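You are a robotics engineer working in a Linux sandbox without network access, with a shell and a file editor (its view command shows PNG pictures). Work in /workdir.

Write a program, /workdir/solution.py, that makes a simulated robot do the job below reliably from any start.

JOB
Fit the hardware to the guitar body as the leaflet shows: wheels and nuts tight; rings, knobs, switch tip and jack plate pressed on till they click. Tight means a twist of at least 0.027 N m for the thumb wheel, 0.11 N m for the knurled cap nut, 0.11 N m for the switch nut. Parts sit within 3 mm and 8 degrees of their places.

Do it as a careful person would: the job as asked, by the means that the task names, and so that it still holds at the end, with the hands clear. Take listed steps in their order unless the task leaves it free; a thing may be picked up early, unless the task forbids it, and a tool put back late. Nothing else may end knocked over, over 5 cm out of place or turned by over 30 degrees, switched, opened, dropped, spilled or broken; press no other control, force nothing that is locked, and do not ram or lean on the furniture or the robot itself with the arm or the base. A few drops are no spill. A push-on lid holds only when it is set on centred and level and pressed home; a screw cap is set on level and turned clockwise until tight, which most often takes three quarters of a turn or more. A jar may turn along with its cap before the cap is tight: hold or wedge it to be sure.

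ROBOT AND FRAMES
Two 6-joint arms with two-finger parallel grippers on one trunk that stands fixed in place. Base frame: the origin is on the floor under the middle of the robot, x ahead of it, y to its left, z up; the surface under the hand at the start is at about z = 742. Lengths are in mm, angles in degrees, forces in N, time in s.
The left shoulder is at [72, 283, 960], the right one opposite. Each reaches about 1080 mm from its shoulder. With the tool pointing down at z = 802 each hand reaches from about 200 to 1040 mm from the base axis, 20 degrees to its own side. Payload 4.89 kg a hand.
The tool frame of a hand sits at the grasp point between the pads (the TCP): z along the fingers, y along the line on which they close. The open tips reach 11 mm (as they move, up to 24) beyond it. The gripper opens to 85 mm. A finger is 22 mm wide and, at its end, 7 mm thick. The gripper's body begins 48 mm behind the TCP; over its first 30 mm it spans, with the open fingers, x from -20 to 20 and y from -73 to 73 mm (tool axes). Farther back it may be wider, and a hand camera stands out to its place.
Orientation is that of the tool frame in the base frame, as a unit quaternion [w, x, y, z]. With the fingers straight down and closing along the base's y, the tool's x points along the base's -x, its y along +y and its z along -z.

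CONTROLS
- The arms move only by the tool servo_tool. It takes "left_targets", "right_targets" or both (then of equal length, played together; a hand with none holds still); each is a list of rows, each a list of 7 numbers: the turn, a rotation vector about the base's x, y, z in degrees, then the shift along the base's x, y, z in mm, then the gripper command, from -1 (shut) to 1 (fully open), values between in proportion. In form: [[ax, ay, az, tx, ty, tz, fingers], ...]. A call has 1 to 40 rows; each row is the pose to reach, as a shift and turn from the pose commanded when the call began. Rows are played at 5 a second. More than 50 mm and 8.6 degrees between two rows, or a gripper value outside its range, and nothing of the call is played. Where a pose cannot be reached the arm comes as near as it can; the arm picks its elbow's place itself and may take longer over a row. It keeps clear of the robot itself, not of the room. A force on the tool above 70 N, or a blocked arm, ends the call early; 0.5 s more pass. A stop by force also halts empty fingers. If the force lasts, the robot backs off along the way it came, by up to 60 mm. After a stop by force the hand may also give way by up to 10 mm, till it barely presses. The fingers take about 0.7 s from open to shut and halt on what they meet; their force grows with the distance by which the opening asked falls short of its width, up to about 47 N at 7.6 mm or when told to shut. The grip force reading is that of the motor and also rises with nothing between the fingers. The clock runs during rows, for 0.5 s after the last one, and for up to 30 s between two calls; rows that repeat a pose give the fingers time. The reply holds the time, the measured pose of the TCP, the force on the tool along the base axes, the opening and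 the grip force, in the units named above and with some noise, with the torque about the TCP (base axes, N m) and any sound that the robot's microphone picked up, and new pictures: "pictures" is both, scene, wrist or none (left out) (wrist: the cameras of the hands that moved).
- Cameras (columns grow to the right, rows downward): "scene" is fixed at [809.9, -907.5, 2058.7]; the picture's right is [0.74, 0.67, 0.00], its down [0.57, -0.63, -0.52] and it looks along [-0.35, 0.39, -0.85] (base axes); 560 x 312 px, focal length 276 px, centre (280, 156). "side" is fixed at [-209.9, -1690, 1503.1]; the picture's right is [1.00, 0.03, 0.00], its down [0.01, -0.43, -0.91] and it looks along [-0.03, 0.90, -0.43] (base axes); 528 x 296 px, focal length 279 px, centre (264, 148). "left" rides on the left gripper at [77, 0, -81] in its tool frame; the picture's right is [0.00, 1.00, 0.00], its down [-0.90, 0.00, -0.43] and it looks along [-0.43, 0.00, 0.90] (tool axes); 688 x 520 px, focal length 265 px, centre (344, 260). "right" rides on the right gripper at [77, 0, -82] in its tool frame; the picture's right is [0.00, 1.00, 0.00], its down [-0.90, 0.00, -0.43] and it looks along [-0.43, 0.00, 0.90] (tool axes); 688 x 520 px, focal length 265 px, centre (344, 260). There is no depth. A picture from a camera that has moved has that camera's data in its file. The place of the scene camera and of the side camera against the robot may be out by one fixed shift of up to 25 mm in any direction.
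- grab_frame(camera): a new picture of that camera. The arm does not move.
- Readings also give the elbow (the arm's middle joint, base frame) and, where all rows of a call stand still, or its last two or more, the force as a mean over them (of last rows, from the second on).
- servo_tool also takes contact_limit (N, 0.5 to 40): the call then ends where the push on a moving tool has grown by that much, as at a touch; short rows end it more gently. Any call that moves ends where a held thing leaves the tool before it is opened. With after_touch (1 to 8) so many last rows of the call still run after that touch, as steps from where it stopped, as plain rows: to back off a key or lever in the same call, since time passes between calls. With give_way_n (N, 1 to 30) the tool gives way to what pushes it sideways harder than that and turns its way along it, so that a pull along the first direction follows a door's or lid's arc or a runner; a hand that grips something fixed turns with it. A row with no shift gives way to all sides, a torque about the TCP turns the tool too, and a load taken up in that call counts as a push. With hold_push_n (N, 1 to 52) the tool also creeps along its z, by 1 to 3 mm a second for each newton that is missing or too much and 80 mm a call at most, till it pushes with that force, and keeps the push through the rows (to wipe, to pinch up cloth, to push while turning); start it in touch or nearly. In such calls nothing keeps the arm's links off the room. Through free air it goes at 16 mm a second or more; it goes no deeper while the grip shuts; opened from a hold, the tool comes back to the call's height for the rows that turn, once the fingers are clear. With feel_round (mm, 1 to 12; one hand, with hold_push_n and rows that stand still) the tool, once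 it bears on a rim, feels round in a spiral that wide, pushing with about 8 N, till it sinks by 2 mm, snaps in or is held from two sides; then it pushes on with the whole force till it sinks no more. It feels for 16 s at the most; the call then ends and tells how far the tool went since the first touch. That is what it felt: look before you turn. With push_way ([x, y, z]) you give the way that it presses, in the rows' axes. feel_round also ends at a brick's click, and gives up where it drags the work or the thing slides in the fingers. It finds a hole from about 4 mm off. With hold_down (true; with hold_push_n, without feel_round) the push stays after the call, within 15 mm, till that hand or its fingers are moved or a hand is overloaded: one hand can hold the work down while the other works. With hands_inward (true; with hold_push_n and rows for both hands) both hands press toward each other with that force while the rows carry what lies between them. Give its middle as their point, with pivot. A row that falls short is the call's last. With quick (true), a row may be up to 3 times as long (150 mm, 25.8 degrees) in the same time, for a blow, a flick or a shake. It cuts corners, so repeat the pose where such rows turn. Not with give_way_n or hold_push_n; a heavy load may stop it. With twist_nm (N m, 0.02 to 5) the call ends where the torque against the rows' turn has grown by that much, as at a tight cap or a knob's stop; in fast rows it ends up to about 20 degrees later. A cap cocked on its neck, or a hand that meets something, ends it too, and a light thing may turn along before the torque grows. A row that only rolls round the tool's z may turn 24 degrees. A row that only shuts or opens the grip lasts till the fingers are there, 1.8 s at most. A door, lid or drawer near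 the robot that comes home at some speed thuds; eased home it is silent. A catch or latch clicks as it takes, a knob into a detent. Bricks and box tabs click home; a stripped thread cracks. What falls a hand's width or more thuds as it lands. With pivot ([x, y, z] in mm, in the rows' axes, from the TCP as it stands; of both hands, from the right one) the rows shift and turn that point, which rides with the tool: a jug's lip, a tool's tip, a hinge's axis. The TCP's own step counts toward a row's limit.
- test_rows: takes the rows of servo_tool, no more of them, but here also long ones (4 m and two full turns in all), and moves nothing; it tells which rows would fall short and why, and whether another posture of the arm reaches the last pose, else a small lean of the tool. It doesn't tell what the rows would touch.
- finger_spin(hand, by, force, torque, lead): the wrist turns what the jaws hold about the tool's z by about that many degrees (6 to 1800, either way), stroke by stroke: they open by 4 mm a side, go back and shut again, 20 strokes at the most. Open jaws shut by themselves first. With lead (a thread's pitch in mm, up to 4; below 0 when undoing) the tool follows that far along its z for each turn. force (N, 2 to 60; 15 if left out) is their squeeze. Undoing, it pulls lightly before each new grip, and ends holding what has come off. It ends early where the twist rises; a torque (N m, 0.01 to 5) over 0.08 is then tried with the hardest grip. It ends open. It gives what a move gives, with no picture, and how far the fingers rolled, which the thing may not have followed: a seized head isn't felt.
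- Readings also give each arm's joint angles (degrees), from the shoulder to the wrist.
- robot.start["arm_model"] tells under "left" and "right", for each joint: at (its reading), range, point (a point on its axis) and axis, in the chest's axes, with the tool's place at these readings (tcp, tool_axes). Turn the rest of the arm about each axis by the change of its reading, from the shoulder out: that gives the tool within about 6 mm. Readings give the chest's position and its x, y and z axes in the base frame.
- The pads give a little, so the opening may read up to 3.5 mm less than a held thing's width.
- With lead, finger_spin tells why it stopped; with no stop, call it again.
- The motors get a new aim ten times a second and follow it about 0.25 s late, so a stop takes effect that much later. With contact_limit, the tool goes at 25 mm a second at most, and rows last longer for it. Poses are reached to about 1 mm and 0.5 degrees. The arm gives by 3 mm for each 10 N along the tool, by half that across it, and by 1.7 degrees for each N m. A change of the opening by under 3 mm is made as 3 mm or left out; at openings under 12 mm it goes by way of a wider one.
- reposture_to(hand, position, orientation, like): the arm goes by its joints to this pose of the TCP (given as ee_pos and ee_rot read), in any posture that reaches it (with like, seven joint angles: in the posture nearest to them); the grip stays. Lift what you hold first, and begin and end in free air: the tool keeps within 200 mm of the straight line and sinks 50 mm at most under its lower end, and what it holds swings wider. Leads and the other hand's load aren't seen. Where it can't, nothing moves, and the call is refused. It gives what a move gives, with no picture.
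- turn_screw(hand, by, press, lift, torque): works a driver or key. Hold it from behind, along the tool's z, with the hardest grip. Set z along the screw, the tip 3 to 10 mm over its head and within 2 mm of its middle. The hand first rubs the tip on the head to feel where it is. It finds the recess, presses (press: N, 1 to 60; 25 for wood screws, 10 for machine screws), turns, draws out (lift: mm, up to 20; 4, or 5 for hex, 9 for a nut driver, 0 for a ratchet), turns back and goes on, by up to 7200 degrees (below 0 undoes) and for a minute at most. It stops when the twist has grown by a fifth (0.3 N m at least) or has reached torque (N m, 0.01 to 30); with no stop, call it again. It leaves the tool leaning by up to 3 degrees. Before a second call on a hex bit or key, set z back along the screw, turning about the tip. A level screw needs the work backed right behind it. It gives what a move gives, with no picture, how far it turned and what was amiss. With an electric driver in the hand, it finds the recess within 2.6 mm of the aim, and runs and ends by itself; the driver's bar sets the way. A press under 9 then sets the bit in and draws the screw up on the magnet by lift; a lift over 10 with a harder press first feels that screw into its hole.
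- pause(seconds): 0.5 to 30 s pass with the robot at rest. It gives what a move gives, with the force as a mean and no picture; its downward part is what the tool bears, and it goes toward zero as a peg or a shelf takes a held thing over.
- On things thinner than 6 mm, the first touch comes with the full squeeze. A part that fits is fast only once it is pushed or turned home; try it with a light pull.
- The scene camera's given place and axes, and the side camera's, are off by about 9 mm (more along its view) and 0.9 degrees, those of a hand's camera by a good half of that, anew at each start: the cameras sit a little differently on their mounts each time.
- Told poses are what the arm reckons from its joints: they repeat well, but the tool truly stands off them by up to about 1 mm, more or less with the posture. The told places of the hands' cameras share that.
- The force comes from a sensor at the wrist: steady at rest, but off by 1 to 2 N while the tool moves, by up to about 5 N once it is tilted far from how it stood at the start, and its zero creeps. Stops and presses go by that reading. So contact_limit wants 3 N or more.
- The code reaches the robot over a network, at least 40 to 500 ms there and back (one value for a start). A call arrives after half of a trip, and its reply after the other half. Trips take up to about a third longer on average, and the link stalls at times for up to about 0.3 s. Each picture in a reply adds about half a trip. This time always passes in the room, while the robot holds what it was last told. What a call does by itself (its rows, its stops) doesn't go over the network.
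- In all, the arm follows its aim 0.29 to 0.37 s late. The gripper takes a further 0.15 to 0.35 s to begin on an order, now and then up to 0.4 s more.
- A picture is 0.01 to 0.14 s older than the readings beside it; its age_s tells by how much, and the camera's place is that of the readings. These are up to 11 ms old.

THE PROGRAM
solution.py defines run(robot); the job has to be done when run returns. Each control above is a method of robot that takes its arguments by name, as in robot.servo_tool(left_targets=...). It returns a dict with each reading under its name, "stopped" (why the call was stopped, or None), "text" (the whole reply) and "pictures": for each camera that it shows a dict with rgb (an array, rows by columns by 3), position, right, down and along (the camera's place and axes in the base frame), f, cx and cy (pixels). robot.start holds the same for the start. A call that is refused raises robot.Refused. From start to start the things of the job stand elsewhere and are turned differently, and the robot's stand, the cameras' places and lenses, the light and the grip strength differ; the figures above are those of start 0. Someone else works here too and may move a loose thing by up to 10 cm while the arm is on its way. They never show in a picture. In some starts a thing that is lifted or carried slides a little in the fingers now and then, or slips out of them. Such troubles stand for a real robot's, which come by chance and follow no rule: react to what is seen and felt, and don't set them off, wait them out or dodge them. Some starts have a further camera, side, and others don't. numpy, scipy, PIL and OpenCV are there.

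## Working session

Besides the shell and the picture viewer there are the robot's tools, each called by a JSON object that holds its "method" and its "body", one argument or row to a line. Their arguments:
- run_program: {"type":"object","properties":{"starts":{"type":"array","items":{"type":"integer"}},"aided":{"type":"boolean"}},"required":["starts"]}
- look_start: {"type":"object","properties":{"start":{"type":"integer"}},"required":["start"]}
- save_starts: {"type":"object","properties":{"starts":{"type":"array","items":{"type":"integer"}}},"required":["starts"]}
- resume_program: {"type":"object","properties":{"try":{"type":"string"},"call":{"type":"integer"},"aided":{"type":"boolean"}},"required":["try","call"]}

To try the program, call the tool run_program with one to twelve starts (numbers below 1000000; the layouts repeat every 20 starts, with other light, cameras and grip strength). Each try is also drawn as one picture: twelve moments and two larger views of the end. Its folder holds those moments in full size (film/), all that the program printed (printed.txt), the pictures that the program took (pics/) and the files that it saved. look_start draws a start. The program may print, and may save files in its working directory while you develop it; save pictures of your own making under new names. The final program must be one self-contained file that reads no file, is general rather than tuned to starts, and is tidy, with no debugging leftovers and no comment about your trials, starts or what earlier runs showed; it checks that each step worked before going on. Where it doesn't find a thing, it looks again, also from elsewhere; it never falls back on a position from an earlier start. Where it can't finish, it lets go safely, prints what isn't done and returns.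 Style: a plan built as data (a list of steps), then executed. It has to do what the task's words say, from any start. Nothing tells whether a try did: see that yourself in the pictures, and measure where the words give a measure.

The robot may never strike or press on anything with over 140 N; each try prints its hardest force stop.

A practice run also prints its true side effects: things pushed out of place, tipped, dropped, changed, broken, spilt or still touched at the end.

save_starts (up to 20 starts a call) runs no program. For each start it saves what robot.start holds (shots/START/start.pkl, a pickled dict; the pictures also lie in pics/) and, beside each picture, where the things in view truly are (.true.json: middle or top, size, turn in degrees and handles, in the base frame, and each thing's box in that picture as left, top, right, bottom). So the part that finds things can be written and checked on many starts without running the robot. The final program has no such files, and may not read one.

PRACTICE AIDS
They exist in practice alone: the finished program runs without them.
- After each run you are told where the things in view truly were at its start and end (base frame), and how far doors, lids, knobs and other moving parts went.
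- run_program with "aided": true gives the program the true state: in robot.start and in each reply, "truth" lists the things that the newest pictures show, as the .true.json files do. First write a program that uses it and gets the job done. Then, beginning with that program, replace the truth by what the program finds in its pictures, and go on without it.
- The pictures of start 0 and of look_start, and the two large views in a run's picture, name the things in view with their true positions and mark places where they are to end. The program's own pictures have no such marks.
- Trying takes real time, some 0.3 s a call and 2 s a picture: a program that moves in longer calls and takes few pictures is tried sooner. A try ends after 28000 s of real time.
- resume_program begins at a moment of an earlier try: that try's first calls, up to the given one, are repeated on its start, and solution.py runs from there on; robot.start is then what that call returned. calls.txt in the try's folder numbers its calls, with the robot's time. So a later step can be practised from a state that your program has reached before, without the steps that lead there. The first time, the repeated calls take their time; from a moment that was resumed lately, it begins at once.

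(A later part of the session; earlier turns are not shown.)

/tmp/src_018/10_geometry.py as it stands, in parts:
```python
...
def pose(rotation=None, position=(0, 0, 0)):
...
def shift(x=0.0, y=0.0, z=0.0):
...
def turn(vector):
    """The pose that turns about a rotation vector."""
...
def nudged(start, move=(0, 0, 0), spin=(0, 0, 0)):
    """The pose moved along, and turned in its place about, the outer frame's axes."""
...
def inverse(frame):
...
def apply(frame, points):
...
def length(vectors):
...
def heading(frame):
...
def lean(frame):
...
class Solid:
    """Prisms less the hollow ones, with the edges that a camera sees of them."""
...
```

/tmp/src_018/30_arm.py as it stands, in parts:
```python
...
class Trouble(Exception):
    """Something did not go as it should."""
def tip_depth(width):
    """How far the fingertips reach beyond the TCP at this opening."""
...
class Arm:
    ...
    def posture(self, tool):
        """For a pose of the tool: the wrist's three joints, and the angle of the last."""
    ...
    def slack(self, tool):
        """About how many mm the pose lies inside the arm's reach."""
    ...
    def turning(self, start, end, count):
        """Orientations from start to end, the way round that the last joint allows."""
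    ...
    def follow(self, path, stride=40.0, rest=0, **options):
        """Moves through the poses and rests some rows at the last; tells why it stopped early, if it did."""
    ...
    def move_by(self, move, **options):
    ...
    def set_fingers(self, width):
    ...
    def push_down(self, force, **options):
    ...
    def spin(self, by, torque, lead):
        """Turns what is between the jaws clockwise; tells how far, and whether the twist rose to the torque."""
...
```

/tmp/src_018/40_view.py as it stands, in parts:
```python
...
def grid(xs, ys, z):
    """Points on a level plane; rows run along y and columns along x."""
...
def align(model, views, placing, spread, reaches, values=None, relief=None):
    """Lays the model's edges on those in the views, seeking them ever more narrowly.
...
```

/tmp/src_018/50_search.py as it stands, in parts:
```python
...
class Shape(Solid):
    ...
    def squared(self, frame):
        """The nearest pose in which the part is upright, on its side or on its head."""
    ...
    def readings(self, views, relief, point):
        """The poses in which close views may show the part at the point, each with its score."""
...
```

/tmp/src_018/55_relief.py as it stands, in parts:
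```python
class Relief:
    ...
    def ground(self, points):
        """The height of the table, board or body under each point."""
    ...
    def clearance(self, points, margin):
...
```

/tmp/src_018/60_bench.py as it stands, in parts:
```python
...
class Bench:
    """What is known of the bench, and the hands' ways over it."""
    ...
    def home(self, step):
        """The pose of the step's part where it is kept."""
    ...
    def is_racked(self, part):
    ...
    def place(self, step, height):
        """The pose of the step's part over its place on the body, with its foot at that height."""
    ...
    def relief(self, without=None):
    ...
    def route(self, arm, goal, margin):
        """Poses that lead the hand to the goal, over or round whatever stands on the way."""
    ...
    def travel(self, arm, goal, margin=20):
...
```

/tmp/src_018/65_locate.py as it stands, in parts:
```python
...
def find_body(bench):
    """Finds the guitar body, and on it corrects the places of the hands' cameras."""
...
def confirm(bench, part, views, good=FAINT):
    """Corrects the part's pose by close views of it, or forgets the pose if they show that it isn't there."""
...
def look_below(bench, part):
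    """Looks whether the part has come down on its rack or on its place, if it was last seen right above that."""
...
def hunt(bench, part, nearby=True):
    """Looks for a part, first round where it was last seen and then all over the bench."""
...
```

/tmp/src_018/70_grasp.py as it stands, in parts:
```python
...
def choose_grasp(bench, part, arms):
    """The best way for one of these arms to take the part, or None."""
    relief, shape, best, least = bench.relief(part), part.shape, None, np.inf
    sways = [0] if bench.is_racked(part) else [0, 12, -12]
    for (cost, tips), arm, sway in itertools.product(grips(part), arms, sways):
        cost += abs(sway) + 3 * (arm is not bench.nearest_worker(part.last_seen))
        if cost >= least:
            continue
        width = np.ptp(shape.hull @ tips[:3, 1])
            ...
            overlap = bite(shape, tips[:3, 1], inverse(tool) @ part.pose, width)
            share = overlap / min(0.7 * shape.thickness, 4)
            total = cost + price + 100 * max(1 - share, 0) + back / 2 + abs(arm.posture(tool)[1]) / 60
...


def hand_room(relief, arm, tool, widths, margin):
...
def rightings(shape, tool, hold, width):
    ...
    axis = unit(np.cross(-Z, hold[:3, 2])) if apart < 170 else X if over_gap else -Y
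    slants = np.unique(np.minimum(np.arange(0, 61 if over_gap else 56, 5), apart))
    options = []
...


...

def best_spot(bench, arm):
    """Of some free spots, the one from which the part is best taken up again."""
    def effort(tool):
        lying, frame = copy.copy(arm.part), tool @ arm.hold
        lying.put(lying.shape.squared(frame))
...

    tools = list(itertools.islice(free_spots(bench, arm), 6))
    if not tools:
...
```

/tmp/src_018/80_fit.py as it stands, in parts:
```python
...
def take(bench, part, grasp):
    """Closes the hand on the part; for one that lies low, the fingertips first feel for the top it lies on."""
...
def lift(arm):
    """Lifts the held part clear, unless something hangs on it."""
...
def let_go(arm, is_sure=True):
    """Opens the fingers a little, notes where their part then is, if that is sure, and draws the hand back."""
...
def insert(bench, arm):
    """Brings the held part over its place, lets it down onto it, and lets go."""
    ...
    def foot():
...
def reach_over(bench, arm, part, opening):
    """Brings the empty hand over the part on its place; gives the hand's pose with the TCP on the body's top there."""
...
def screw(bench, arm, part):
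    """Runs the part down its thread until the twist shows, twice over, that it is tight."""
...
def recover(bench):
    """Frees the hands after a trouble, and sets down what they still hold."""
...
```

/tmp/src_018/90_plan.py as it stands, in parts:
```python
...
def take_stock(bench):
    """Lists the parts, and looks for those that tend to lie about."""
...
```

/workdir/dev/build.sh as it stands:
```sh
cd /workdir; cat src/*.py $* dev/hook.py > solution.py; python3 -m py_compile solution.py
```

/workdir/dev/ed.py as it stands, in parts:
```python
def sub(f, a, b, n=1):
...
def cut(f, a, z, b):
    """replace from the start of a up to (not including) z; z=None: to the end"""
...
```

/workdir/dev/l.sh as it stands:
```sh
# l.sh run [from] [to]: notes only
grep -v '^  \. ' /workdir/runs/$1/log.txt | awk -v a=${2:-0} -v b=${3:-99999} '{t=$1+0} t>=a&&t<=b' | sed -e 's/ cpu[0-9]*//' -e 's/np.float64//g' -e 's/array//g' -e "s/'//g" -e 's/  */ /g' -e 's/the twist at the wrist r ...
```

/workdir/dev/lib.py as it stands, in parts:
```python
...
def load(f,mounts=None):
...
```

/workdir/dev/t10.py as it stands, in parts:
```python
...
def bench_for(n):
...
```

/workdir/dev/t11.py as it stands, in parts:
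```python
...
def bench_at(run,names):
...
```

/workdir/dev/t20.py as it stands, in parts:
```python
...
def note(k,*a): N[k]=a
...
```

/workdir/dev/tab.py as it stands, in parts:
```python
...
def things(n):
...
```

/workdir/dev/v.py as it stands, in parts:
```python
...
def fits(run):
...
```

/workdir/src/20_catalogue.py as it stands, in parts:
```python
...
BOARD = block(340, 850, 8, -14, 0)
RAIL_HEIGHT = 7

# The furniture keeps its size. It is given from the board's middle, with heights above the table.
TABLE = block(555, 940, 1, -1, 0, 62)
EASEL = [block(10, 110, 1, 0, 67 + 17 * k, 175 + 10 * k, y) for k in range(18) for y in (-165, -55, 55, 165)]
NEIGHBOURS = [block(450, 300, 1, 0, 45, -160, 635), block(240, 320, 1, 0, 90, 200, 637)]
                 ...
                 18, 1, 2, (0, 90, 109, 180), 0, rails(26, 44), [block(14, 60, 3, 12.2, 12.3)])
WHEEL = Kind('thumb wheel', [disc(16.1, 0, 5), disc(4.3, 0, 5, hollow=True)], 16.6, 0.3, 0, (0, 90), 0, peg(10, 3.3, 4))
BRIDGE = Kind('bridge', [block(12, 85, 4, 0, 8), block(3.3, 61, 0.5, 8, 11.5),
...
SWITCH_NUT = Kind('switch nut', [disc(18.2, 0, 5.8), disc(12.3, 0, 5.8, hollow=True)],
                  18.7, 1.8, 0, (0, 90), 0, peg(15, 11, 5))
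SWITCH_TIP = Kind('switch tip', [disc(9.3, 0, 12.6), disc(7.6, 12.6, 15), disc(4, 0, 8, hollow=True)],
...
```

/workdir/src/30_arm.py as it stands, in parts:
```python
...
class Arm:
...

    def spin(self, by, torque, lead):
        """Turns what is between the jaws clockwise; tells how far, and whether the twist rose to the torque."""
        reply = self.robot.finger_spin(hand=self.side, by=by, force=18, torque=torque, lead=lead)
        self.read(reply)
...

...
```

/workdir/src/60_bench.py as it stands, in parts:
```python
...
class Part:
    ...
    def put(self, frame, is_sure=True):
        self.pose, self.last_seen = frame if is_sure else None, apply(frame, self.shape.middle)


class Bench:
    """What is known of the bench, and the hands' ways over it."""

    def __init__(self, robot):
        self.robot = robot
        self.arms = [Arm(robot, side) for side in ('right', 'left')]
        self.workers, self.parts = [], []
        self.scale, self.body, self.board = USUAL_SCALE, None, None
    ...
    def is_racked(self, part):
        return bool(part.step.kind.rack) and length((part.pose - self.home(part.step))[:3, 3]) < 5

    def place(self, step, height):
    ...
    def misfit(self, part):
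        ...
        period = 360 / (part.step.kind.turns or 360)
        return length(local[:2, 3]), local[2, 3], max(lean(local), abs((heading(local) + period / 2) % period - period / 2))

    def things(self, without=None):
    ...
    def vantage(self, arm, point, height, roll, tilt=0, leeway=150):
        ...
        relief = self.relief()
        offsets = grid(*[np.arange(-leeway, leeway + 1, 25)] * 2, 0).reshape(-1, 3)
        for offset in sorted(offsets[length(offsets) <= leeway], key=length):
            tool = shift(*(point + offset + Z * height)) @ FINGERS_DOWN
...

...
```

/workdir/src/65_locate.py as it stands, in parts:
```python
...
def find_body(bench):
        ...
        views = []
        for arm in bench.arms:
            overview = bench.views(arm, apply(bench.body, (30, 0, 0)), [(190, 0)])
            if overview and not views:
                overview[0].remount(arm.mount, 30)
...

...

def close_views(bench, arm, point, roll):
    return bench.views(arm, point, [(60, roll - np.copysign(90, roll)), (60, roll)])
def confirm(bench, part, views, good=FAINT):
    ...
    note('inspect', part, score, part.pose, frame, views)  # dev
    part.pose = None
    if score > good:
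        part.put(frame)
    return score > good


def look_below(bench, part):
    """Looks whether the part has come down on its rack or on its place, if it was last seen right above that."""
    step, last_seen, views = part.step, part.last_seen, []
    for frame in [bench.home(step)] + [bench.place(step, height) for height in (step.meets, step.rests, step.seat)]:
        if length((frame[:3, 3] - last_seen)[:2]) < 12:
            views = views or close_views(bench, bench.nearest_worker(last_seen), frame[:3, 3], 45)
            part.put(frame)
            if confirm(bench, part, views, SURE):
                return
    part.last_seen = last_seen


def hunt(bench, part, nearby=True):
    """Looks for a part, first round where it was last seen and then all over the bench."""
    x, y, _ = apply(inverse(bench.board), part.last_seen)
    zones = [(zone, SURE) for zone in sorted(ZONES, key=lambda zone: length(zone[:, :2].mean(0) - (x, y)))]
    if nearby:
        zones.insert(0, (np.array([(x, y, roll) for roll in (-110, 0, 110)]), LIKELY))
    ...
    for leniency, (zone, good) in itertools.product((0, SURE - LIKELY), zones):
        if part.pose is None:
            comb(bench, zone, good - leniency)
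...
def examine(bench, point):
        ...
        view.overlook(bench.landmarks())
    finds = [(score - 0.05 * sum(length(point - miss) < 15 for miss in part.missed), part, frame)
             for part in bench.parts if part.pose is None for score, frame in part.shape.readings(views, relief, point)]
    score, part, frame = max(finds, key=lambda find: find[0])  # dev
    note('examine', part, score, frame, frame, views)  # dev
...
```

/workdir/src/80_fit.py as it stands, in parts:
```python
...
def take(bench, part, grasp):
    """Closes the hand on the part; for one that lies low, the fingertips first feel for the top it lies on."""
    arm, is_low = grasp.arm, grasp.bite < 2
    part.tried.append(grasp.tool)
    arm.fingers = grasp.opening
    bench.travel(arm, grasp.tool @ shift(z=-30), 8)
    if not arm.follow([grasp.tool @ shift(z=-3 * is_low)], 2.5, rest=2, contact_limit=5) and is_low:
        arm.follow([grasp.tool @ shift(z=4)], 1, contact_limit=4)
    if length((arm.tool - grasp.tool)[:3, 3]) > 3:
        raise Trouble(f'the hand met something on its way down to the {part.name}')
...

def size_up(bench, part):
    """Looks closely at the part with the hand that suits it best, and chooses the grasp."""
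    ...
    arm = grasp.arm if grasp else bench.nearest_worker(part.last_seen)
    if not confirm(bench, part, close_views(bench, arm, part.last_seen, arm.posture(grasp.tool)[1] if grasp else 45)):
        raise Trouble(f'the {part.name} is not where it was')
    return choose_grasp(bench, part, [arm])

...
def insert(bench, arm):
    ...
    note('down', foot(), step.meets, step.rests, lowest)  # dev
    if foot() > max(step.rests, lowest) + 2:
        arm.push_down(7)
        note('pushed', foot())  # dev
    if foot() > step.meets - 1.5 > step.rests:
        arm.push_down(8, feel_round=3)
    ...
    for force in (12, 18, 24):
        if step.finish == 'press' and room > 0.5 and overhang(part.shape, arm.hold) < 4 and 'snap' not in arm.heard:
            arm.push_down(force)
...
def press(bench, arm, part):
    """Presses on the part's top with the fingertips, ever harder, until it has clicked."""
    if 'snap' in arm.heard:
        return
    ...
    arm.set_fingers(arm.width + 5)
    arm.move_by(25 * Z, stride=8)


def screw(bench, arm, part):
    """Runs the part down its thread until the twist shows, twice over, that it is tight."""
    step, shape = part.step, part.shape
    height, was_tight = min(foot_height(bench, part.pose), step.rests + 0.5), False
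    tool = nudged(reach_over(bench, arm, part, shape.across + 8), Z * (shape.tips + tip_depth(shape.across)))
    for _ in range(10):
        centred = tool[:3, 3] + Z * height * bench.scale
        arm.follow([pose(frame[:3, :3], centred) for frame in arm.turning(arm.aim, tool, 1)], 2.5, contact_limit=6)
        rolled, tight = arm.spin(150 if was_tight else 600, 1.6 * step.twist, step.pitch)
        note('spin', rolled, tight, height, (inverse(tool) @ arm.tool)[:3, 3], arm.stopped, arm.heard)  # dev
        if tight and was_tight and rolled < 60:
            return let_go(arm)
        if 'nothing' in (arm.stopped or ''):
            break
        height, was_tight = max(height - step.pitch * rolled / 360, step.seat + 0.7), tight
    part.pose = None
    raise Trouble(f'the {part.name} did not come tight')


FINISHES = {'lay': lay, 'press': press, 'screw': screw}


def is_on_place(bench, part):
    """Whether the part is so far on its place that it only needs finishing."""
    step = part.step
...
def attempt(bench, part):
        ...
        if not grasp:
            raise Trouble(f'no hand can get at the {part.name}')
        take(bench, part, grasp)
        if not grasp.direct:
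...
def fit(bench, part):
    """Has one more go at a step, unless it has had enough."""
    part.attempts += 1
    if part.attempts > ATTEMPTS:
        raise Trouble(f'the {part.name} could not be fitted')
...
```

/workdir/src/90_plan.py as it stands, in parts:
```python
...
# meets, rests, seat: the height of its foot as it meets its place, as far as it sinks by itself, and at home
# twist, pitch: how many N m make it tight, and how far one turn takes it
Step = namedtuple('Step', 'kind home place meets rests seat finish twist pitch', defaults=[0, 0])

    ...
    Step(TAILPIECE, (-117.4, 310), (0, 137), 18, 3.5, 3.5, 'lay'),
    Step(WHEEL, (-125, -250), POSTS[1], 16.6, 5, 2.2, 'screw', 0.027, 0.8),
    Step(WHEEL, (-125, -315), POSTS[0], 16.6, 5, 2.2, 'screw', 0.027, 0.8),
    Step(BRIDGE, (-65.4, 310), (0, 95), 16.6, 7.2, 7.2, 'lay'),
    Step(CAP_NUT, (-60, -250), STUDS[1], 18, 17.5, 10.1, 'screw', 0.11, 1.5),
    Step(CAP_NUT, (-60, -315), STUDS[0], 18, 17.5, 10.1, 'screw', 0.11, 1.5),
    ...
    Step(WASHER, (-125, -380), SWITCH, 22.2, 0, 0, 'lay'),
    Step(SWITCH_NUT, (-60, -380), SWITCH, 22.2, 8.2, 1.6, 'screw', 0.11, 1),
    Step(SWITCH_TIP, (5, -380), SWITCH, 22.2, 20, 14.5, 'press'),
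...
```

```bash
cd /workdir && sh dev/l.sh 018_start510 535 740 140 | grep -v "others\| body\|leads"; echo; sh dev/l.sh 017_start408 0 9999 140 | grep "bridge" | grep -v "others\|leads\|STEP" | head -24; cat dev/x1.py | head -70
```

```text
537s inspect bridge [v058, v059] 0.71 d [-0.41 -0.56 0.12] lean 0.0 (guitar bridge, ([-0.6, -0.1, 0.3]), 0)
545s took bridge 11.3 11.351 1.469 True [-0.44 0.53 0.08] bite 6.622 lean 0 off 0
549s TROUBLE the bridge slipped out of the hand
549s STEP bridge
582s examine bridge [v063, v064, v065] 0.74 d [0. 0. 0.] lean 0.0 (guitar bridge, ([ 0. , -0.2, -0.6]), 0)
593s inspect bridge [v066, v067] 0.69 d [-0.1 0.05 -0.14] lean 0.0 (guitar bridge, ([ 0.1, -0.3, -0.4]), 0)
601s took bridge 11.3 11.351 0.808 True [-0.03 0.03 -0.23] bite 6.622 lean 0 off 0
608s hold bridge [v068] 0.55 d [ 0.55 0. -0.41] lean 0.8 [-0.61 0.41 0.6 ] 0.9 (guitar bridge, ([ 0. , -0.2, 0.5]), 0)
610s over [-0.05 0.21 0.26]
613s down 8.438 16.6 7.2 6.2
624s inspect bridge [v069, v070] 0.72 d [-0.04 0.26 -0.22] lean 0.0 (guitar bridge, ([ 0. , -0.1, -0.5]), 0)
624s misfit bridge True 0.264 0.73 0.218
624s STEP cap nut
636s inspect cap nut [v071, v072] 0.49 d [ 1.3 0.12 -0.29] lean 0.0 (knurled cap nut, ([-0.6, 0. , 0.7]), 0)
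645s took cap nut 14.8 13.898 0.073 True [-0.04 -0.06 0.26] bite 5.865 lean 0 off 0
654s hold cap nut [v073] 0.59 d [-0.11 0.2 0.8 ] lean 0.2 [-0.23 -0.8 -0.04] 1.4 (knurled cap nut, ([-0.3, -0.9, 1.1]), 0)
656s over [-0.02 -0.26 0.23]
658s down 18.322 18 17.5 9.1
710s spin 600.0 False 18.0 [ 0.02 0.3 -15.14] None 

231s inspect bridge [v043, v044] 0.68 d [ 0.21 -0.27 0.7 ] lean 0.0 (guitar bridge, ([ 0. , 0.1, -0.5]), 0)
238s took bridge 11.3 11.253 1.388 True [-0.17 -0.13 0.13] bite 6.564 lean 0 off 0
282s examine bridge [v048, v049, v050] 0.55 d [0. 0. 0.] lean 141.9 (guitar bridge, ([-0.1, 0.6, 0.5]), 137)
293s inspect bridge [v051, v052] 0.50 d [ 1.12 -0.38 -1.28] lean 161.8 (guitar bridge, ([0.4, 1. , 2.6]), 137)
293s TRIAL bridge lies 161.8
304s inspect bridge [v053, v054] 0.56 d [-0.89 0.02 1.76] lean 140.4 (guitar bridge, ([-0.5, 0.8, -0.1]), 137)
304s TROUBLE no hand can get at the bridge
313s inspect bridge [v055, v056] 0.49 d [ 0.84 0.07 -1.49] lean 162.1 (guitar bridge, ([0.5, 1. , 2.4]), 137)
323s took bridge 13.3 11.253 141.098 False [-0.2 -0.36 0.2 ] bite 5.049 lean 6 off 7
375s examine bridge [v060, v061, v062] 0.28 d [0. 0. 0.] lean 155.8 (wide silver pickup, ([ 10.5, -0.5, -13.8]), 0)
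392s examine bridge [v063, v064, v065] 0.55 d [0. 0. 0.] lean 143.2 (guitar bridge, ([0.4, 0.2, 1.1]), 137)
406s inspect bridge [v066, v067] 0.48 d [0.08 0.44 0.75] lean 145.8 (guitar bridge, ([ 0.5, -0.2, 0.5]), 137)
417s took bridge 11.6 11.253 126.859 False [-0.05 -0.17 -0.02] bite 4.786 lean 34 off 7
470s examine bridge [v071, v072, v073] 0.53 d [0. 0. 0.] lean 141.9 (guitar bridge, ([0. , 0.7, 0.5]), 137)
481s inspect bridge [v074, v075] 0.48 d [ 0.28 -0.08 -0.32] lean 146.0 (guitar bridge, ([0. , 0.7, 1. ]), 137)
492s took bridge 11.6 11.253 126.583 False [ 0.39 0.45 -0.29] bite 4.627 lean 34 off 7
541s examine bridge [v079, v080, v081] 0.25 d [0. 0. 0.] lean 104.6 (wide silver pickup, ([ 11.3, -1.8, -11.9]), 0)
558s examine bridge [v082, v083, v084] 0.52 d [0. 0. 0.] lean 143.6 (guitar bridge, ([0.8, 0.3, 0.9]), 137)
573s inspect bridge [v085, v086] 0.54 d [ 0.31 -0.42 0.3 ] lean 143.5 (guitar bridge, ([0.5, 0.6, 0.6]), 137)
584s took bridge 11.3 11.253 138.057 False [-0.42 0.15 0.02] bite 4.029 lean 37 off 21
597s TRIAL bridge False 5


# practice only: flat washer trials, then righting of long parts
_R = np.random.default_rng()
def _locate(b, p):
    if p.pose is None: hunt(b, p)
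    g = size_up(b, p); return g
def _washer(b):
    p = b.parts[13]; g = _locate(b, p); arm = g.arm; take(b, p, g); set_down(b, arm)
    V = [(0, -1.5, 0, 0), (0, -1.5, 1.5, 0), (0, -1.5, 0, 6), (0, -40, 0, 6), (30, -1.5, 0, 0), (30, -40, 1, 0), (0, -3.5, 0.7, 0), (0, -1.5, 4, 0)]
    for k in _R.permutation(len(V)):
        pitch, squeeze, deeper, push = V[k]
        try:
            g = _locate(b, p); arm = g.arm if g else arm; w = g.width
            T = g.tool @ shift(z=tip_depth(w)) @ turn(Y * pitch) @ shift(x=np.sign(pitch) * 7, z=-tip_depth(w)); T = nudged(T, Z * (0.4 - hand_room(b.relief(p), arm, T, (w,), 0)))
            arm.fingers = w + 8; b.travel(arm, nudged(T, 25 * Z), 8); arm.follow([nudged(T, 3 * Z)], 2.5, rest=2, contact_limit=5)
            arm.set_fingers(w + 3.5)
            arm.follow([nudged(T, -4 * Z)], .7, contact_limit=3); z0 = arm.tool[2, 3] - T[2, 3]
            if deeper: arm.move_by(-deeper * Z, rest=2)
            f0 = arm.force[2]
            if push: arm.push_down(push); arm.fingers = max(w + squeeze, 0); arm.push_down(push)
            else: arm.set_fingers(w + squeeze)
            w1, f1 = arm.width, arm.force[2]
            arm.move_by(20 * Z, stride=2, rest=2); v = arm.look()
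            up = [t['centre'][2] - p.last_seen[2] for t in _S['truth'] if 'washer' in t['name']]
            note('TRIAL', V[k], 'z0', z0, 'f', f0, f1, 'w', w, w1, arm.width, 'up', np.round(up), v.name)
            arm.follow([nudged(T, 1 * Z)], 2, contact_limit=4); arm.set_fingers(w + 8); arm.move_by(25 * Z)
            if not confirm(b, p, close_views(b, arm, p.last_seen, 45)): hunt(b, p)
        except Exception as e: note('TRIAL', V[k], repr(e)); recover(b)
def _right(b, p):
    for k in range(3):
        g = _locate(b, p)
        if lean(p.pose) > 45: break
        arm = g.arm; take(b, p, g); T = best_spot(b, arm); lift(arm)
        Ts = [nudged(T @ shift(z=20) @ turn(X * s * 60) @ shift(z=-20), Z * _R.uniform(18, 30)) for s in (1, -1)]
        b.travel(arm, max(Ts, key=lambda T: min(arm.slack(T), 50) + 10 * min(hand_room(b.relief(), arm, T, (40,), 8), 0)), 8)
        p.put(arm.tool @ arm.hold, False); arm.part = None; arm.set_fingers(45); arm.follow([nudged(T, 25 * Z)])
    note('TRIAL', p.name, 'lies', lean(p.pose))
    while not p.fitted and p.attempts < 5: fit(b, p)
    note('TRIAL', p.name, p.fitted, p.attempts)
def run(robot):
    b = Bench(robot); find_body(b); take_stock(b)
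    PLAN[3] = b.parts[3].step = PLAN[3]._replace(rests=2, seat=2)
    for f in (lambda: _right(b, b.parts[0]), lambda: _right(b, b.parts[3]), lambda: _washer(b)):
        try: f()
        except Exception as e: note('TRIAL', repr(e)); recover(b)
    print('ok')
```

```bash
cd /workdir/dev && cat t11.py | head -24; cat > t21.py <<'EOF'
# board refit on the close views of racked parts
from t11 import *
from v import fits
for run in sys.argv[1:]:
    out=run[-3:]
    for kind,i,s,score,before,after,names,body,board in fits(run):
        if kind=='inspect' and i in (0,1,9,11,13,14,17) and abs(before[2,3]-board[2,3]-7)<2 and score>.3:
            b=bench_at(run,names); views=[load(f'/workdir/runs/{run}/{n}.pkl') for n in names]; t0=time.time()
            val,su=align(Solid([BOARD],s,4),views,lambda v,_: nudged(board,v*(1,1,0),v*Z),(2,2,.3),(4,3,2,1.5,1),relief=b.relief())
            d=(nudged(board,val*(1,1,0),val*Z)@inverse(board)@before-after)[:2,3]
            out+=f' | {i} {(before-after)[:2,3].round(1)}>{d.round(1)} {np.concatenate(su).mean():.1f}'
    print(' '.join(out.split()))
EOF
python3 t21.py 018_start{502,506,513,514,515,516}; python3 - <<'EOF'
import tab,numpy as np
for n in (0,2,13):
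    T=tab.things(n); s=tab.board(T)[0][3]; print([(t['name'],np.round(np.array(t['size'])/s,1)) for t in T if 'board' in t['name'] or 'mat' in t['name']])
EOF
```

```text
# re-run logged inspect fits with the present code
from v import *
import lib
N={}
def nt(k,*a): N[k]=a
lib.note=nt
SH={}
class FB(Bench):
    def __init__(s,state):
        s.body,s.board,s.scale,parts,s.mounts=state
        if s.scale not in SH: SH[s.scale]={st.kind.name:Shape(st.kind,s.scale) for st in PLAN}
        s.parts=[Part(st,SH[s.scale][st.kind.name],s.home(st)) for st in PLAN]
        for p,q in zip(s.parts,parts): p.pose,p.last_seen,p.fitted=q
    def views(s,*a): return s.V
    def nearest_worker(s,p): return None
def bench_at(run,names):
    b=FB(pickle.load(open(f'/workdir/runs/{run}/{names[-1]}.pkl','rb'))['state']); b.V=[load(f'/workdir/runs/{run}/{n}.pkl') for n in names]; return b
if __name__=='__main__':
  for run in sys.argv[2:]:
    out=[]
    for kind,i,s,score,before,after,names,*_ in fits(run):
        if kind!=sys.argv[1]: continue
        b=bench_at(run,names); p=b.parts[i]
        if kind=='inspect': p.put(before); confirm(b,p,b.V)
502 | 0 [-0.6 0.3]>[ 0.6 -0. ] 0.8 | 1 [ 0.3 -0.6]>[0.4 0.8] 0.7 | 9 [-0.7 0.3]>[ 0.7 -0.5] 0.7 | 11 [-0.5 0.6]>[-0.1 -0.5] 0.8 | 13 [ 0.4 -1. ]>[0.3 0.6] 0.7 | 14 [ 0.6 -0.7]>[0.3 0.5] 0.8 | 17 [ 0.7 -0.3]>[0. 0.3] 0.8
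506 | 0 [-1. -0.5]>[0.1 0.4] 0.7 | 1 [1.3 0.3]>[ 0.4 -0. ] 0.6 | 9 [-1.4 -1.2]>[ 1.1 -0.4] 0.6 | 11 [-1.9 -1. ]>[ 0.3 -0.4] 0.6 | 13 [1.7 0.7]>[0.3 0.2] 0.6 | 14 [1.4 0.9]>[0.2 0.3] 0.9 | 14 [-0.4 -0.2]>[ 1.5 -0. ] 0.8 | 14 [-0.1 -0.2]>[1.9 0.3] 0.8 | 14 [-0.1 -0.3]>[1.8 0. ] 0.8 | 14 [ 0.1 -1.7]>[ 2. -1.6] 0.8
513 | 0 [-0.8 -0.9]>[0.6 0.1] 0.6 | 1 [0.7 0.1]>[0.6 1. ] 0.4 | 9 [-0.9 -0.7]>[ 0.3 -0.4] 0.7 | 11 [-1.3 -0.4]>[ 0.2 -0.4] 0.8 | 13 [ 1.2 -0. ]>[0.4 0.5] 0.6 | 14 [1.1 0.1]>[0.1 0.3] 0.8 | 17 [0.8 0.4]>[-0.5 0.4] 0.9
514 | 0 [-1.4 -0.6]>[0.3 0. ] 0.8 | 1 [ 1.2 -0.8]>[ 0.1 -0.1] 0.6 | 9 [-1.2 -0.3]>[ 0.7 -0.6] 0.9 | 11 [-1.4 0.3]>[ 0. -0.4] 0.8 | 13 [ 1.4 -0.8]>[0.1 0.3] 0.5 | 14 [ 1.6 -0.7]>[ 0.1 -0.1] 0.8
515 | 0 [0.2 0.1]>[0.2 0.2] 0.7 | 1 [-0.1 0.1]>[-0.1 -0.6] 0.6 | 9 [0.1 0. ]>[ 0.3 -0.3] 0.5 | 11 [-0.4 -0. ]>[ 0.5 -0.1] 0.6 | 13 [0.4 0.2]>[-0.2 0.2] 0.4 | 14 [0.1 0.2]>[-0.2 0.5] 0.6 | 17 [0.3 0.6]>[ 0.2 -0. ] 0.8
516 | 0 [-0.7 0.2]>[0.3 0.1] 0.6 | 1 [ 0.5 -0.5]>[0.3 0.2] 0.6 | 9 [-0.6 0.1]>[ 0.8 -0.1] 0.5 | 11 [-1. 0.3]>[ 0.5 -0.1] 0.8 | 13 [ 0.6 -0.9]>[0.2 0.3] 0.7 | 14 [ 0.7 -0.7]>[0.1 0.1] 0.8 | 17 [ 0.6 -0.3]>[-0.2 0.1] 0.8
[]
[]
[]
```

```bash
cd /workdir && python3 - <<'EOF'
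import sys; sys.path.insert(0,'dev')
from ed import *
# screwing
cut('80','def screw(','FINISHES =','''def screw(bench, arm, part):
    """Runs the part down its thread until the twist shows, twice over, that it is tight.

    The fingers stay as low as they will be at the end, so that they have the most of the part between them.
    """
    step, shape, was_tight = part.step, part.shape, False
    opening, height = shape.across + 8, step.seat * bench.scale + shape.tips + tip_depth(shape.across)
    tool = nudged(reach_over(bench, arm, part, opening), height * Z)
    for _ in range(10):
        arm.follow([pose(frame[:3, :3], tool[:3, 3]) for frame in arm.turning(arm.aim, tool, 1)], 2.5, contact_limit=6)
        rolled, tight = arm.spin(150 if was_tight else 600, 1.6 * step.twist)
        note('spin', rolled, tight, arm.width - shape.across, (inverse(tool) @ arm.tool)[:3, 3], arm.stopped, arm.heard)  # dev
        if arm.width < shape.across + 4:
            if rolled < 60 or arm.fingers == opening:
                break
            arm.set_fingers(opening)
        elif tight and was_tight and rolled < 60:
            return let_go(arm)
        was_tight = tight
    part.lose()
    raise Trouble(f'the {part.name} did not come tight')


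''')
EOF
grep -h "rolled" runs/018*/log.txt | grep -o " w [0-9.]*" | awk '{print int($2)}' | sort -n | uniq -c | tr '\n' ' '
```

```text
      1 3       1 5      10 13      14 21      61 22      27 23      56 24      34 25      14 26      13 27      14 28 
```

```bash
cd /workdir && python3 - <<'EOF'
import sys; sys.path.insert(0,'dev')
from ed import *
cut('80','        if arm.width < shape.across + 4:','        was_tight = tight','''        if arm.width < shape.across + 3:
            arm.set_fingers(opening)
            break
        if tight and was_tight and rolled < 60:
            return let_go(arm)
''')
sub('30','def spin(self, by, torque, lead):','def spin(self, by, torque):')
sub('30','lead=lead','lead=0.3')
sub('90',"# twist, pitch: how many N m make it tight, and how far one turn takes it\n","# twist: how many N m make it tight\n")
sub('90',"finish twist pitch', defaults=[0, 0]","finish twist', defaults=[0]")
sub('90',"0.027, 0.8)","0.027)",0); sub('90',"0.11, 1.5)","0.11)",0); sub('90',"0.11, 1)","0.11)",0)
# doubts
sub('60','''        self.pose, self.last_seen = frame if is_sure else None, apply(frame, self.shape.middle)
''','''        self.pose, self.last_seen = frame if is_sure else None, apply(frame, self.shape.middle)

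    def lose(self):
        """Forgets the pose, since the part was not to be had there."""
        self.pose = None
        self.missed.append(self.last_seen)

    def doubt(self, point):
        return 0.07 * sum(length(point - miss) < 15 for miss in self.missed)
''')
sub('80','''    part.pose = None
    if not -2.5 < arm.width - grasp.width < (2.5 if grasp.direct else 5):
        part.missed.append(part.last_seen)
''','''    part.pose = None
    if not -2.5 < arm.width - grasp.width < (2.5 if grasp.direct else 5):
        part.lose()
''')
sub('65','''    finds = [(score - 0.05 * sum(length(point - miss) < 15 for miss in part.missed), part, frame)
             for part in bench.parts if part.pose is None for score, frame in part.shape.readings(views, relief, point)]
''','''    finds = [(score - part.doubt(point), part, frame) for part in bench.parts if part.pose is None
             for score, frame in part.shape.readings(views, relief, point)]
''')
cut('65','def look_below','def hunt','''def look_below(bench, part):
    """Looks whether the part has come down on its rack or on its place, if it was last seen right above that.

    A faint sign of a nut will do, as the fingers then feel whether it is there.
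    """
    step, last_seen, views = part.step, part.last_seen, []
    good = (FAINT if step.finish == 'screw' else SURE) + part.doubt(last_seen)
    for frame in [bench.home(step)] + [bench.place(step, height) for height in (step.meets, step.rests, step.seat)]:
        if length((frame[:3, 3] - last_seen)[:2]) < 12:
            views = views or close_views(bench, bench.nearest_worker(last_seen), frame[:3, 3], 45)
            part.put(frame)
            if confirm(bench, part, views, good):
                return
    part.last_seen = last_seen


''')
sub('65','''def close_views(''','''def follow_board(bench, views):
    """Corrects the board's pose, and with it those of the parts on their racks."""
    def placing(values, _=None):
        return nudged(bench.board, values * (1, 1, 0), values * Z)

    racked = [part for part in bench.parts if bench.is_racked(part)]
    values, _ = align(Solid([BOARD], bench.scale, 4), views, placing, (2, 2, 0.3), (4, 3, 2, 1.5, 1),
                      relief=bench.relief())
    bench.board = placing(values)
    for part in racked:
        part.put(pose(part.pose[:3, :3], bench.home(part.step)[:3, 3]))


def close_views(''')
sub('60','''        return bool(part.step.kind.rack) and length((part.pose - self.home(part.step))[:3, 3]) < 5
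''','''        is_known = bool(part.step.kind.rack) and part.pose is not None
        return is_known and length((part.pose - self.home(part.step))[:3, 3]) < 5
''')
sub('60','''        offsets = grid(*[np.arange(-leeway, leeway + 1, 25)] * 2, 0).reshape(-1, 3)
''','''        span = np.arange(-leeway, leeway + 1, 25)
        offsets = np.reshape([grid(span, span, rise) for rise in (0, 30, 60)], (-1, 3))
''')
sub('60','''        return length(local[:2, 3]), local[2, 3], max(lean(local), abs((heading(local) + period / 2) % period - period / 2))
''','''        turned = abs((heading(local) + period / 2) % period - period / 2)
        return length(local[:2, 3]), local[2, 3], max(lean(local), turned)
''')
cut('80','    if not confirm(bench, part, close_views(bench, arm, part.last_seen, arm.posture(grasp','    return choose_grasp(bench, part, [arm])','''    views = close_views(bench, arm, part.last_seen, arm.posture(grasp.tool)[1] if grasp else 45)
    follow_board(bench, views)
    if not confirm(bench, part, views):
        part.lose()
        raise Trouble(f'the {part.name} is not where it was')
''')
sub('20',"16.6, 0.3, 0, (0, 90), 0","16.6, 0.3, 0, (0,), 0"); sub('20',"18.7, 1.8, 0, (0, 90), 0","18.7, 1.8, 0, (0,), 0")
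sub('80','''    if foot() > max(step.rests, lowest) + 2:
        arm.push_down(7)
        note('pushed', foot())  # dev
''','''    for force in (7, 9):
        if foot() > max(step.rests, lowest) + 2:
            arm.push_down(force)
            note('pushed', foot())  # dev
''')
sub('80','''    arm.move_by(25 * Z, stride=8)

''','''    arm.move_by(25 * Z, stride=8)
    if not bench.has_clicked():
        raise Trouble(f'the {part.name} did not click')

''')
sub('80',"if 'snap' in arm.heard:","if bench.has_clicked():")
sub('80',"'snap' not in arm.heard","not bench.has_clicked()",0)
sub('80','''    for arm in bench.arms:
        arm.heard = ''
    if part.pose is None:''','''    if part.pose is None:''')
sub('80','''    part.attempts += 1
''','''    for arm in bench.arms if part.attempts == 0 else []:
        arm.heard = ''
    part.attempts += 1
''')
sub('60','''    def nearest_worker(''','''    def has_clicked(self):
        return any('snap' in arm.heard for arm in self.arms)

    def nearest_worker(''')
sub('70','61 if over_gap','66 if over_gap')
# dragging
sub('20','''RAIL_HEIGHT = 7
''','''RAIL_HEIGHT = 7

# Corners of the board and of the body, over which a flat part juts out on both sides.
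BOARD_CORNERS, BODY_CORNER = [(-163.7, -418.7, 0), (163.7, -418.7, 0), (-163.7, 418.7, 0)], (-35, -143, 0)
''')
cut('70','def best_spot','    """Of some free','''def ease_of_taking(bench, part, frame, arms):
    """What the best grasp would cost with the part lying at that pose."""
    lying = copy.copy(part)
    lying.put(frame)
    known, part.pose = part.pose, None
    grasp = choose_grasp(bench, lying, arms)
    part.pose = known
    return grasp.cost if grasp else np.inf


def best_spot(bench, arm):
''')
cut('70','        lying, frame = copy.copy(arm.part)','    tools = list(','''        return ease_of_taking(bench, arm.part, arm.part.shape.squared(tool @ arm.hold), [arm])

''')
open('src/70_grasp.py','a').write('''

def tracks(bench, relief, part):
    """Ways along which the part can be slid to where a hand gets at it, as shifts, the nearest goal first."""
    start, feet = part.last_seen, apply(part.pose, part.shape.feet + part.shape.middle)
    if part.step.kind is WASHER:
        goals = [apply(frame, bench.scale * np.array(corner)) - start for frame, corner
                 in [(bench.body, BODY_CORNER), *zip(itertools.repeat(bench.board), BOARD_CORNERS)]]
    else:
        goals = [turn(Z * way)[:3, 0] * far for way in range(0, 360, 30) for far in (30, 60)]
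        goals = [goal for goal in goals if relief.clearance(feet + goal, 15) > -1]
    bends = grid(*[np.arange(-180, 181, 12)] * 2, 0).reshape(-1, 3)
    for goal, margin in itertools.product(sorted(np.reshape(goals, (-1, 3)) * (1, 1, 0), key=length)[:4], (4, 0)):
        for bend in sorted(bends, key=lambda bend: length(bend) + length(goal - bend)):
            track = np.vstack([np.linspace(a, b, int(length(b - a) / 4) + 2) for a, b in ((0 * Z, bend), (bend, goal))])
            is_level = relief.ground(start + track).min() > relief.ground(start) - 1
            if is_level and relief.clearance(feet + track[3:, None], margin).min() > -1:
                yield track
                break


def choose_slide(bench, part):
    """An arm, the pose in which its shut fingers stand on the part, and a track along which they can slide it."""
    relief, arm = bench.relief(part), bench.nearest_worker(part.last_seen)
    top = (*part.last_seen[:2], apply(part.pose, part.shape.hull)[:, 2].max() + tip_depth(SHUT))
    lengthwise = np.degrees(np.arctan2(part.pose[1, 1], part.pose[0, 1]))
    for track, offset, yaw in itertools.product(tracks(bench, relief, part), (0, 8), range(0, 360, 30)):
        tool = shift(*top) @ turn(Z * (lengthwise + yaw)) @ FINGERS_DOWN @ shift(offset)
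        if all(arm.slack(each) > 5 and hand_room(relief, arm, each, (SHUT,), 1) > 0
               for each in (nudged(tool, move) for move in [25 * Z, *track[::2], track[-1] + 25 * Z])):
            return arm, tool, track
    part.lose()
    raise Trouble(f'no hand can get at the {part.name}')
''')
sub('80','''def size_up(''','''def slide(bench, part):
    """Slides the part, with the fingertips on its top, to where it can be taken."""
    arm, tool, track = choose_slide(bench, part)
    bench.travel(arm, nudged(tool, 25 * Z), 8)
    arm.set_fingers(SHUT)
    arm.follow([nudged(tool, -5 * Z)], 1.5, contact_limit=4)
    arm.push_down(5)
    start = arm.tool
    arm.follow([nudged(arm.aim, move) for move in track], 5, rest=2, hold_push_n=5, push_way=[0, 0, -1])
    note('slid', part.name, (arm.tool - start)[:3, 3], track[-1], arm.force, arm.stopped)  # dev
    part.put(nudged(part.pose, (arm.tool - start)[:3, 3] * (1, 1, 0)))
    arm.move_by(25 * Z, stride=4)


def size_up(''')
sub('80','''            raise Trouble(f'no hand can get at the {part.name}')
''','''            return slide(bench, part)
''')
sub('80','''    """Closes the hand on the part; for one that lies low, the fingertips first feel for the top it lies on."""
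    arm, is_low = grasp.arm, grasp.bite < 2
''','''    """Closes the hand on the part."""
    arm = grasp.arm
''')
sub('80','''    if not arm.follow([grasp.tool @ shift(z=-3 * is_low)], 2.5, rest=2, contact_limit=5) and is_low:
        arm.follow([grasp.tool @ shift(z=4)], 1, contact_limit=4)
''','''    arm.follow([grasp.tool], 2.5, rest=2, contact_limit=5)
''')
sub('70','share = overlap / min(0.7 * shape.thickness, 4)','share = overlap / np.clip(0.7 * shape.thickness, 3.3, 4)')
EOF
grep -n "ease_of_taking" src/*.py
```

```text
src/70_grasp.py:167:def ease_of_taking(bench, part, frame, arms):
src/70_grasp.py:180:        return ease_of_taking(bench, arm.part, arm.part.shape.squared(tool @ arm.hold), [arm])
```

```bash
cd /workdir && python3 - <<'EOF'
import sys; sys.path.insert(0,'dev')
from ed import *
cut('70','def ease_of_taking','def best_spot','')
sub('70','''        return ease_of_taking(bench, arm.part, arm.part.shape.squared(tool @ arm.hold), [arm])
''','''        lying = copy.copy(arm.part)
        lying.put(lying.shape.squared(tool @ arm.hold))
        grasp = choose_grasp(bench, lying, [arm])
        return grasp.cost if grasp else np.inf
''')
EOF
cd dev; cat > t22.py <<'EOF'
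# sliding plans
from t10 import *
R=np.random.default_rng(1)
def trial(b,q,F):
    F[2,3]+=b.relief().ground(F[:3,3])-apply(F,q.shape.hull)[:,2].min(); q.put(F); t0=time.time()
    if b.relief(q).clearance(apply(F,q.shape.skin),0)<-.5 or np.ptp(b.relief().ground(apply(F,q.shape.skin)))>1: return ''
    o=f'{apply(inverse(b.board),F[:3,3]).round()}'
    g=choose_grasp(b,q,b.workers)
    if g: return o+f' grasp{g.cost:.0f} |'
    try: a,T,tr=choose_slide(b,q)
    except Trouble: return o+f' NONE {time.time()-t0:.0f}s |'
    q.put(nudged(F,tr[-1])); g=choose_grasp(b,q,b.workers)
    return o+f' n{len(tr)} '+(f'c{g.cost:.0f}{"" if g.direct else "IND"}' if g else 'NOGRASP')+f' {time.time()-t0:.0f}s |'
for n in map(int,sys.argv[1:]):
    b=bench_for(n); out=f'{n} '
    for x,y,yaw in ((87,203,90),(-90,204,90),(0,192,90),(-160,110,0)): out+=trial(b,b.parts[3],b.body@shift(x*b.scale,y*b.scale,0)@turn(Z*yaw))
    for q in b.parts[:13]: q.put(b.place(q.step,q.step.seat)); q.fitted=True
    out+='\n washer '
    for k in range(14): out+=trial(b,b.parts[13],b.board@shift(R.uniform(-150,0),R.uniform(-390,-60),0))
    print(re.sub(r' +',' ',out.replace('.','')) if (re:=__import__('re')) else 0,flush=True)
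EOF
python3 t22.py 0 5 & python3 t22.py 3 13; wait
```

```text
0 [ 84 192 0] grasp103 |[-86 193 0] grasp115 |[ 0 181 0] n11 c0 3s |[-154 102 0] NONE 4s |
 washer [-73 -76 41] NONE 9s |[ -26 -255 0] n73 c9 8s |[ -37 -212 0] n77 c9 9s |[-119 -303 0] n31 c9 8s |
3 [ 81 184 -0] NONE 1s |[-83 185 -0] grasp118 |[ 0 174 -0] n18 c4 2s |[-148 98 -0] NONE 4s |
 washer [-73 -76 39] n22 c5 8s |[-128 -77 -0] n81 c9 10s |[-103 -250 -0] n42 c9 8s |[ -26 -255 -0] n63 c9 7s |[ -37 -212 -0] n86 c9 7s |[-130 -257 -0] n37 c9 8s |
5 [ 82 186 -0] grasp106 |[-84 187 -0] grasp106 |[ 0 176 -0] NONE 2s |[-149 99 -0] NONE 2s |
 washer [-126 -70 -0] n119 c9 4s |[ -81 -369 -0] n23 c9 5s |[ -54 -109 39] n12 c4 5s |[ -24 -222 -0] n77 c9 5s |[ -73 -142 -0] n122 c8 5s |[-128 -120 -0] NONE 4s |[-121 -125 -0] NONE 4s |
13 [ 87 198 -0] grasp98 |[-89 199 -0] grasp116 |[ 0 187 -0] NONE 2s |[-159 106 -0] NONE 4s |
 washer [ -73 -352 -0] n45 c8 10s |[-144 -216 -0] n54 c8 11s |[ -54 -109 42] n14 c5 10s |[ -61 -304 -0] NONE 10s |[ -24 -222 -0] n86 c8 11s |[-128 -120 -0] n78 c8 11s |
```

```bash
cd /workdir && python3 - <<'EOF'
import sys; sys.path.insert(0,'dev')
from ed import *
cut('70','        goals = [turn(Z * way)','def choose_slide','''        goals = [turn(Z * way)[:3, 0] * far for way in range(0, 360, 30) for far in (20, 40, 70)]
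        goals = [goal for goal in goals if relief.clearance(feet + goal, 14) > -1]
    bends, shares = grid(*[np.arange(-180, 181, 15)] * 2, 0).reshape(-1, 1, 3), np.linspace(0, 1, 30)[:, None]
    for goal in sorted(np.reshape(goals, (-1, 3)) * (1, 1, 0), key=length)[:6]:
        ways = np.concatenate([bends * shares, bends + (goal - bends) * shares], axis=1)
        close, grazing = (relief.clearance(feet + ways[:, :, None], margin) < -1 for margin in (4, 0))
        walled = relief.height(start + ways, 24) > start[2] + 20
        costs = np.sum(length(np.diff(ways, axis=1)) * (1 + 3 * close + 3 * walled)[:, 1:], axis=1)
        barred = grazing & (length(ways) > 8) | (relief.ground(start + ways) < relief.ground(start) - 1)
        yield from [ways[k] for k in np.argsort(costs) if not barred[k].any()][:2]


''')
cut('80','    arm.follow([nudged(arm.aim, move) for move in track]','    note(\'slid\'','''    arm.follow([nudged(arm.aim, move) for move in track[29::30]], 5, rest=2, hold_push_n=5, push_way=[0, 0, -1])
''')
EOF
cd dev; python3 t22.py 0 5 & python3 t22.py 3 13; wait; python3 t17.py 0 5 8 16 | cut -c1-330; cat drops.py
```

```text
0 [ 84 192 0] grasp103 |[-86 193 0] grasp115 |[ 0 181 0] n60 c4 4s |[-154 102 0] NONE 5s |
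 washer [-73 -76 41] NONE 10s |[ -26 -255 0] n60 c9 8s |[ -37 -212 0] n60 c9 8s |[-119 -303 0] n60 c9 8s |
3 [ 81 184 -0] n60 c0 2s |[-83 185 -0] grasp118 |[ 0 174 -0] n60 c0 2s |[-148 98 -0] NONE 4s |
 washer [-73 -76 39] n60 c5 9s |[-128 -77 -0] n60 c9 9s |[-103 -250 -0] n60 c9 7s |[ -26 -255 -0] n60 c9 6s |[ -37 -212 -0] n60 c9 7s |[-130 -257 -0] n60 c9 7s |
5 [ 82 186 -0] grasp106 |[-84 187 -0] grasp106 |[ 0 176 -0] n60 c1 2s |[-149 99 -0] NONE 3s |
 washer [-126 -70 -0] NONE 4s |[ -81 -369 -0] n60 c9 5s |[ -54 -109 39] n60 c4 5s |[ -24 -222 -0] n60 c9 5s |[ -73 -142 -0] n60 c8 4s |[-128 -120 -0] NONE 3s |[-121 -125 -0] NONE 3s |
13 [ 87 198 -0] grasp98 |[-89 199 -0] grasp116 |[ 0 187 -0] n60 c18 2s |[-159 106 -0] NONE 5s |
 washer [ -73 -352 -0] n60 c8 9s |[-144 -216 -0] n60 c8 11s |[ -54 -109 42] n60 c5 10s |[ -61 -304 -0] NONE 9s |[ -24 -222 -0] n60 c8 10s |[-128 -120 -0] n60 c8 10s |
0 s0.97 [tailpiece180 r c121 lean0 o0 ->[-118 300 19] l120 t60] [tailpiece109 l c61 lean19 o0 ->[-5 41 46] l35 t55] [bridge90 r c61 lean0 o0 ->[-118 301 10] l30 t60] ring room -3.8
5 s0.94 [tailpiece180 r c121 lean0 o0 ->[-114 289 18] l120 t60] [tailpiece109 r c61 lean19 o0 ->[-115 289 11] l35 t55] [bridge90 r c62 lean0 o0 ->[-105 290 10] l35 t55] ring room -4.6
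8 s0.94 [tailpiece180 r c121 lean0 o0 ->[-114 290 18] l120 t60] [tailpiece109 l c61 lean19 o0 ->[-115 289 11] l35 t55] [bridge90 r c61 lean0 o0 ->[-115 290 10] l35 t55] ring room -4.7
16 s0.97 [tailpiece180 r c121 lean0 o0 ->[-118 301 19] l120 t60] [tailpiece109 l c61 lean19 o0 ->[-120 300 12] l35 t55] [bridge90 r c61 lean0 o0 ->[-119 302 10] l30 t60] ring room -3.7


# practice only: no screwing, and parts are let fall on the way to test the recovery
for _i, _s in enumerate(PLAN):
    if _s.finish == 'screw': PLAN[_i] = _s._replace(seat=_s.rests - .5)
    if _s.kind is BRIDGE: PLAN[_i] = _s._replace(rests=9.6, seat=9.6)
FINISHES['screw'] = lay
ATTEMPTS = 9
_R = np.random.default_rng(); _travel = Bench.travel; _fit = fit
def _travel2(s, arm, goal, margin=20):
    p = arm.part
    if p and not hasattr(p, 'dice') and length((goal - s.place(p.step, 0))[:2, 3]) < 35:
        p.dice = _R.random()
        if p.dice < {'cream knob': .35, 'black knob': .35}.get(p.name, .55):
            path = s.route(arm, goal, margin); path = path[:1 + int(len(path) * _R.random())]
            arm.follow(path, 20, rest=1); arm.part = None; arm.set_fingers(arm.width + 12); arm.part = p
            note('DROP', p.name, apply(inverse(s.board), (arm.tool @ arm.hold)[:3, 3]).round())
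            arm.set_fingers(SHUT)
    _travel(s, arm, goal, margin)
Bench.travel = _travel2
def fit(bench, part):
    try:
        if _S['t'] > 4200: raise KeyError
        t = part.__dict__.setdefault('t0', _S['t'])
        if _S['t'] - t > 700: raise Trouble('too long')
        _fit(bench, part)
    except (Trouble, KeyError) as e:
        note('GAVEUP', part.name, e); print('gave up', part.name); part.fitted = True; part.step = part.step._replace(finish='screw'); PLAN.append(part.step)
```

```bash
cd /workdir && cat > dev/x2.py <<'EOF'


# practice only: righting of long parts, dropped washer, switch nut
_R = np.random.default_rng()
def _locate(b, p):
    if p.pose is None: hunt(b, p)
    return size_up(b, p)
def _do(b, p, n=7):
    t = _S['t']
    while not p.fitted and p.attempts < n and _S['t'] - t < 500: fit(b, p)
    note('TRIAL', p.name, p.fitted, p.attempts)
def _right(b, p):
    for k in range(3):
        g = _locate(b, p)
        if lean(p.pose) > 45: break
        arm = g.arm; take(b, p, g); T = best_spot(b, arm); lift(arm)
        Ts = [nudged(T @ turn(Z * y) @ shift(z=20) @ turn(X * s * 60) @ shift(z=-20), Z * _R.uniform(18, 30)) for y in (0, 45, -45, 90) for s in (1, -1)]
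        b.travel(arm, max(Ts, key=lambda T: min(arm.slack(T), 50) + 10 * min(hand_room(b.relief(), arm, T, (40,), 8), 0)), 8)
        p.put(arm.tool @ arm.hold, False); arm.part = None; arm.set_fingers(35); arm.follow([arm.aim @ shift(z=-40)], 30)
    note('TRIAL', p.name, 'lies', p.pose is not None and lean(p.pose))
    _do(b, p)
def _washer(b):
    p = b.parts[13]; g = _locate(b, p); arm = g.arm; take(b, p, g); lift(arm)
    goal = b.place(p.step, 31) @ placing(b, b.relief(), arm, p, arm.hold) @ inverse(arm.hold)
    if _R.random() < .3: b.travel(arm, nudged(goal, b.body[:3, :3] @ (28, -30, -10)), 8)
    else: path = b.route(arm, goal, 8); arm.follow(path[:3 + int(len(path) * .5 * _R.random())], 20, rest=1)
    p.put(arm.tool @ arm.hold, False); arm.part = None; arm.set_fingers(arm.width + 12)
    _do(b, p)
    if p.fitted: _do(b, b.parts[14], 3)
def run(robot):
    b = Bench(robot); find_body(b); take_stock(b)
    PLAN[3] = b.parts[3].step = PLAN[3]._replace(rests=2, seat=2)
    for f in (lambda: _right(b, b.parts[0]), lambda: _right(b, b.parts[3]), lambda: _washer(b)):
        try: f()
        except Exception as e: note('TRIAL', repr(e), __import__('traceback').format_exc()[-400:]); recover(b)
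    print('ok')
EOF
sh dev/build.sh dev/x2.py
```

```text
(no output)
```

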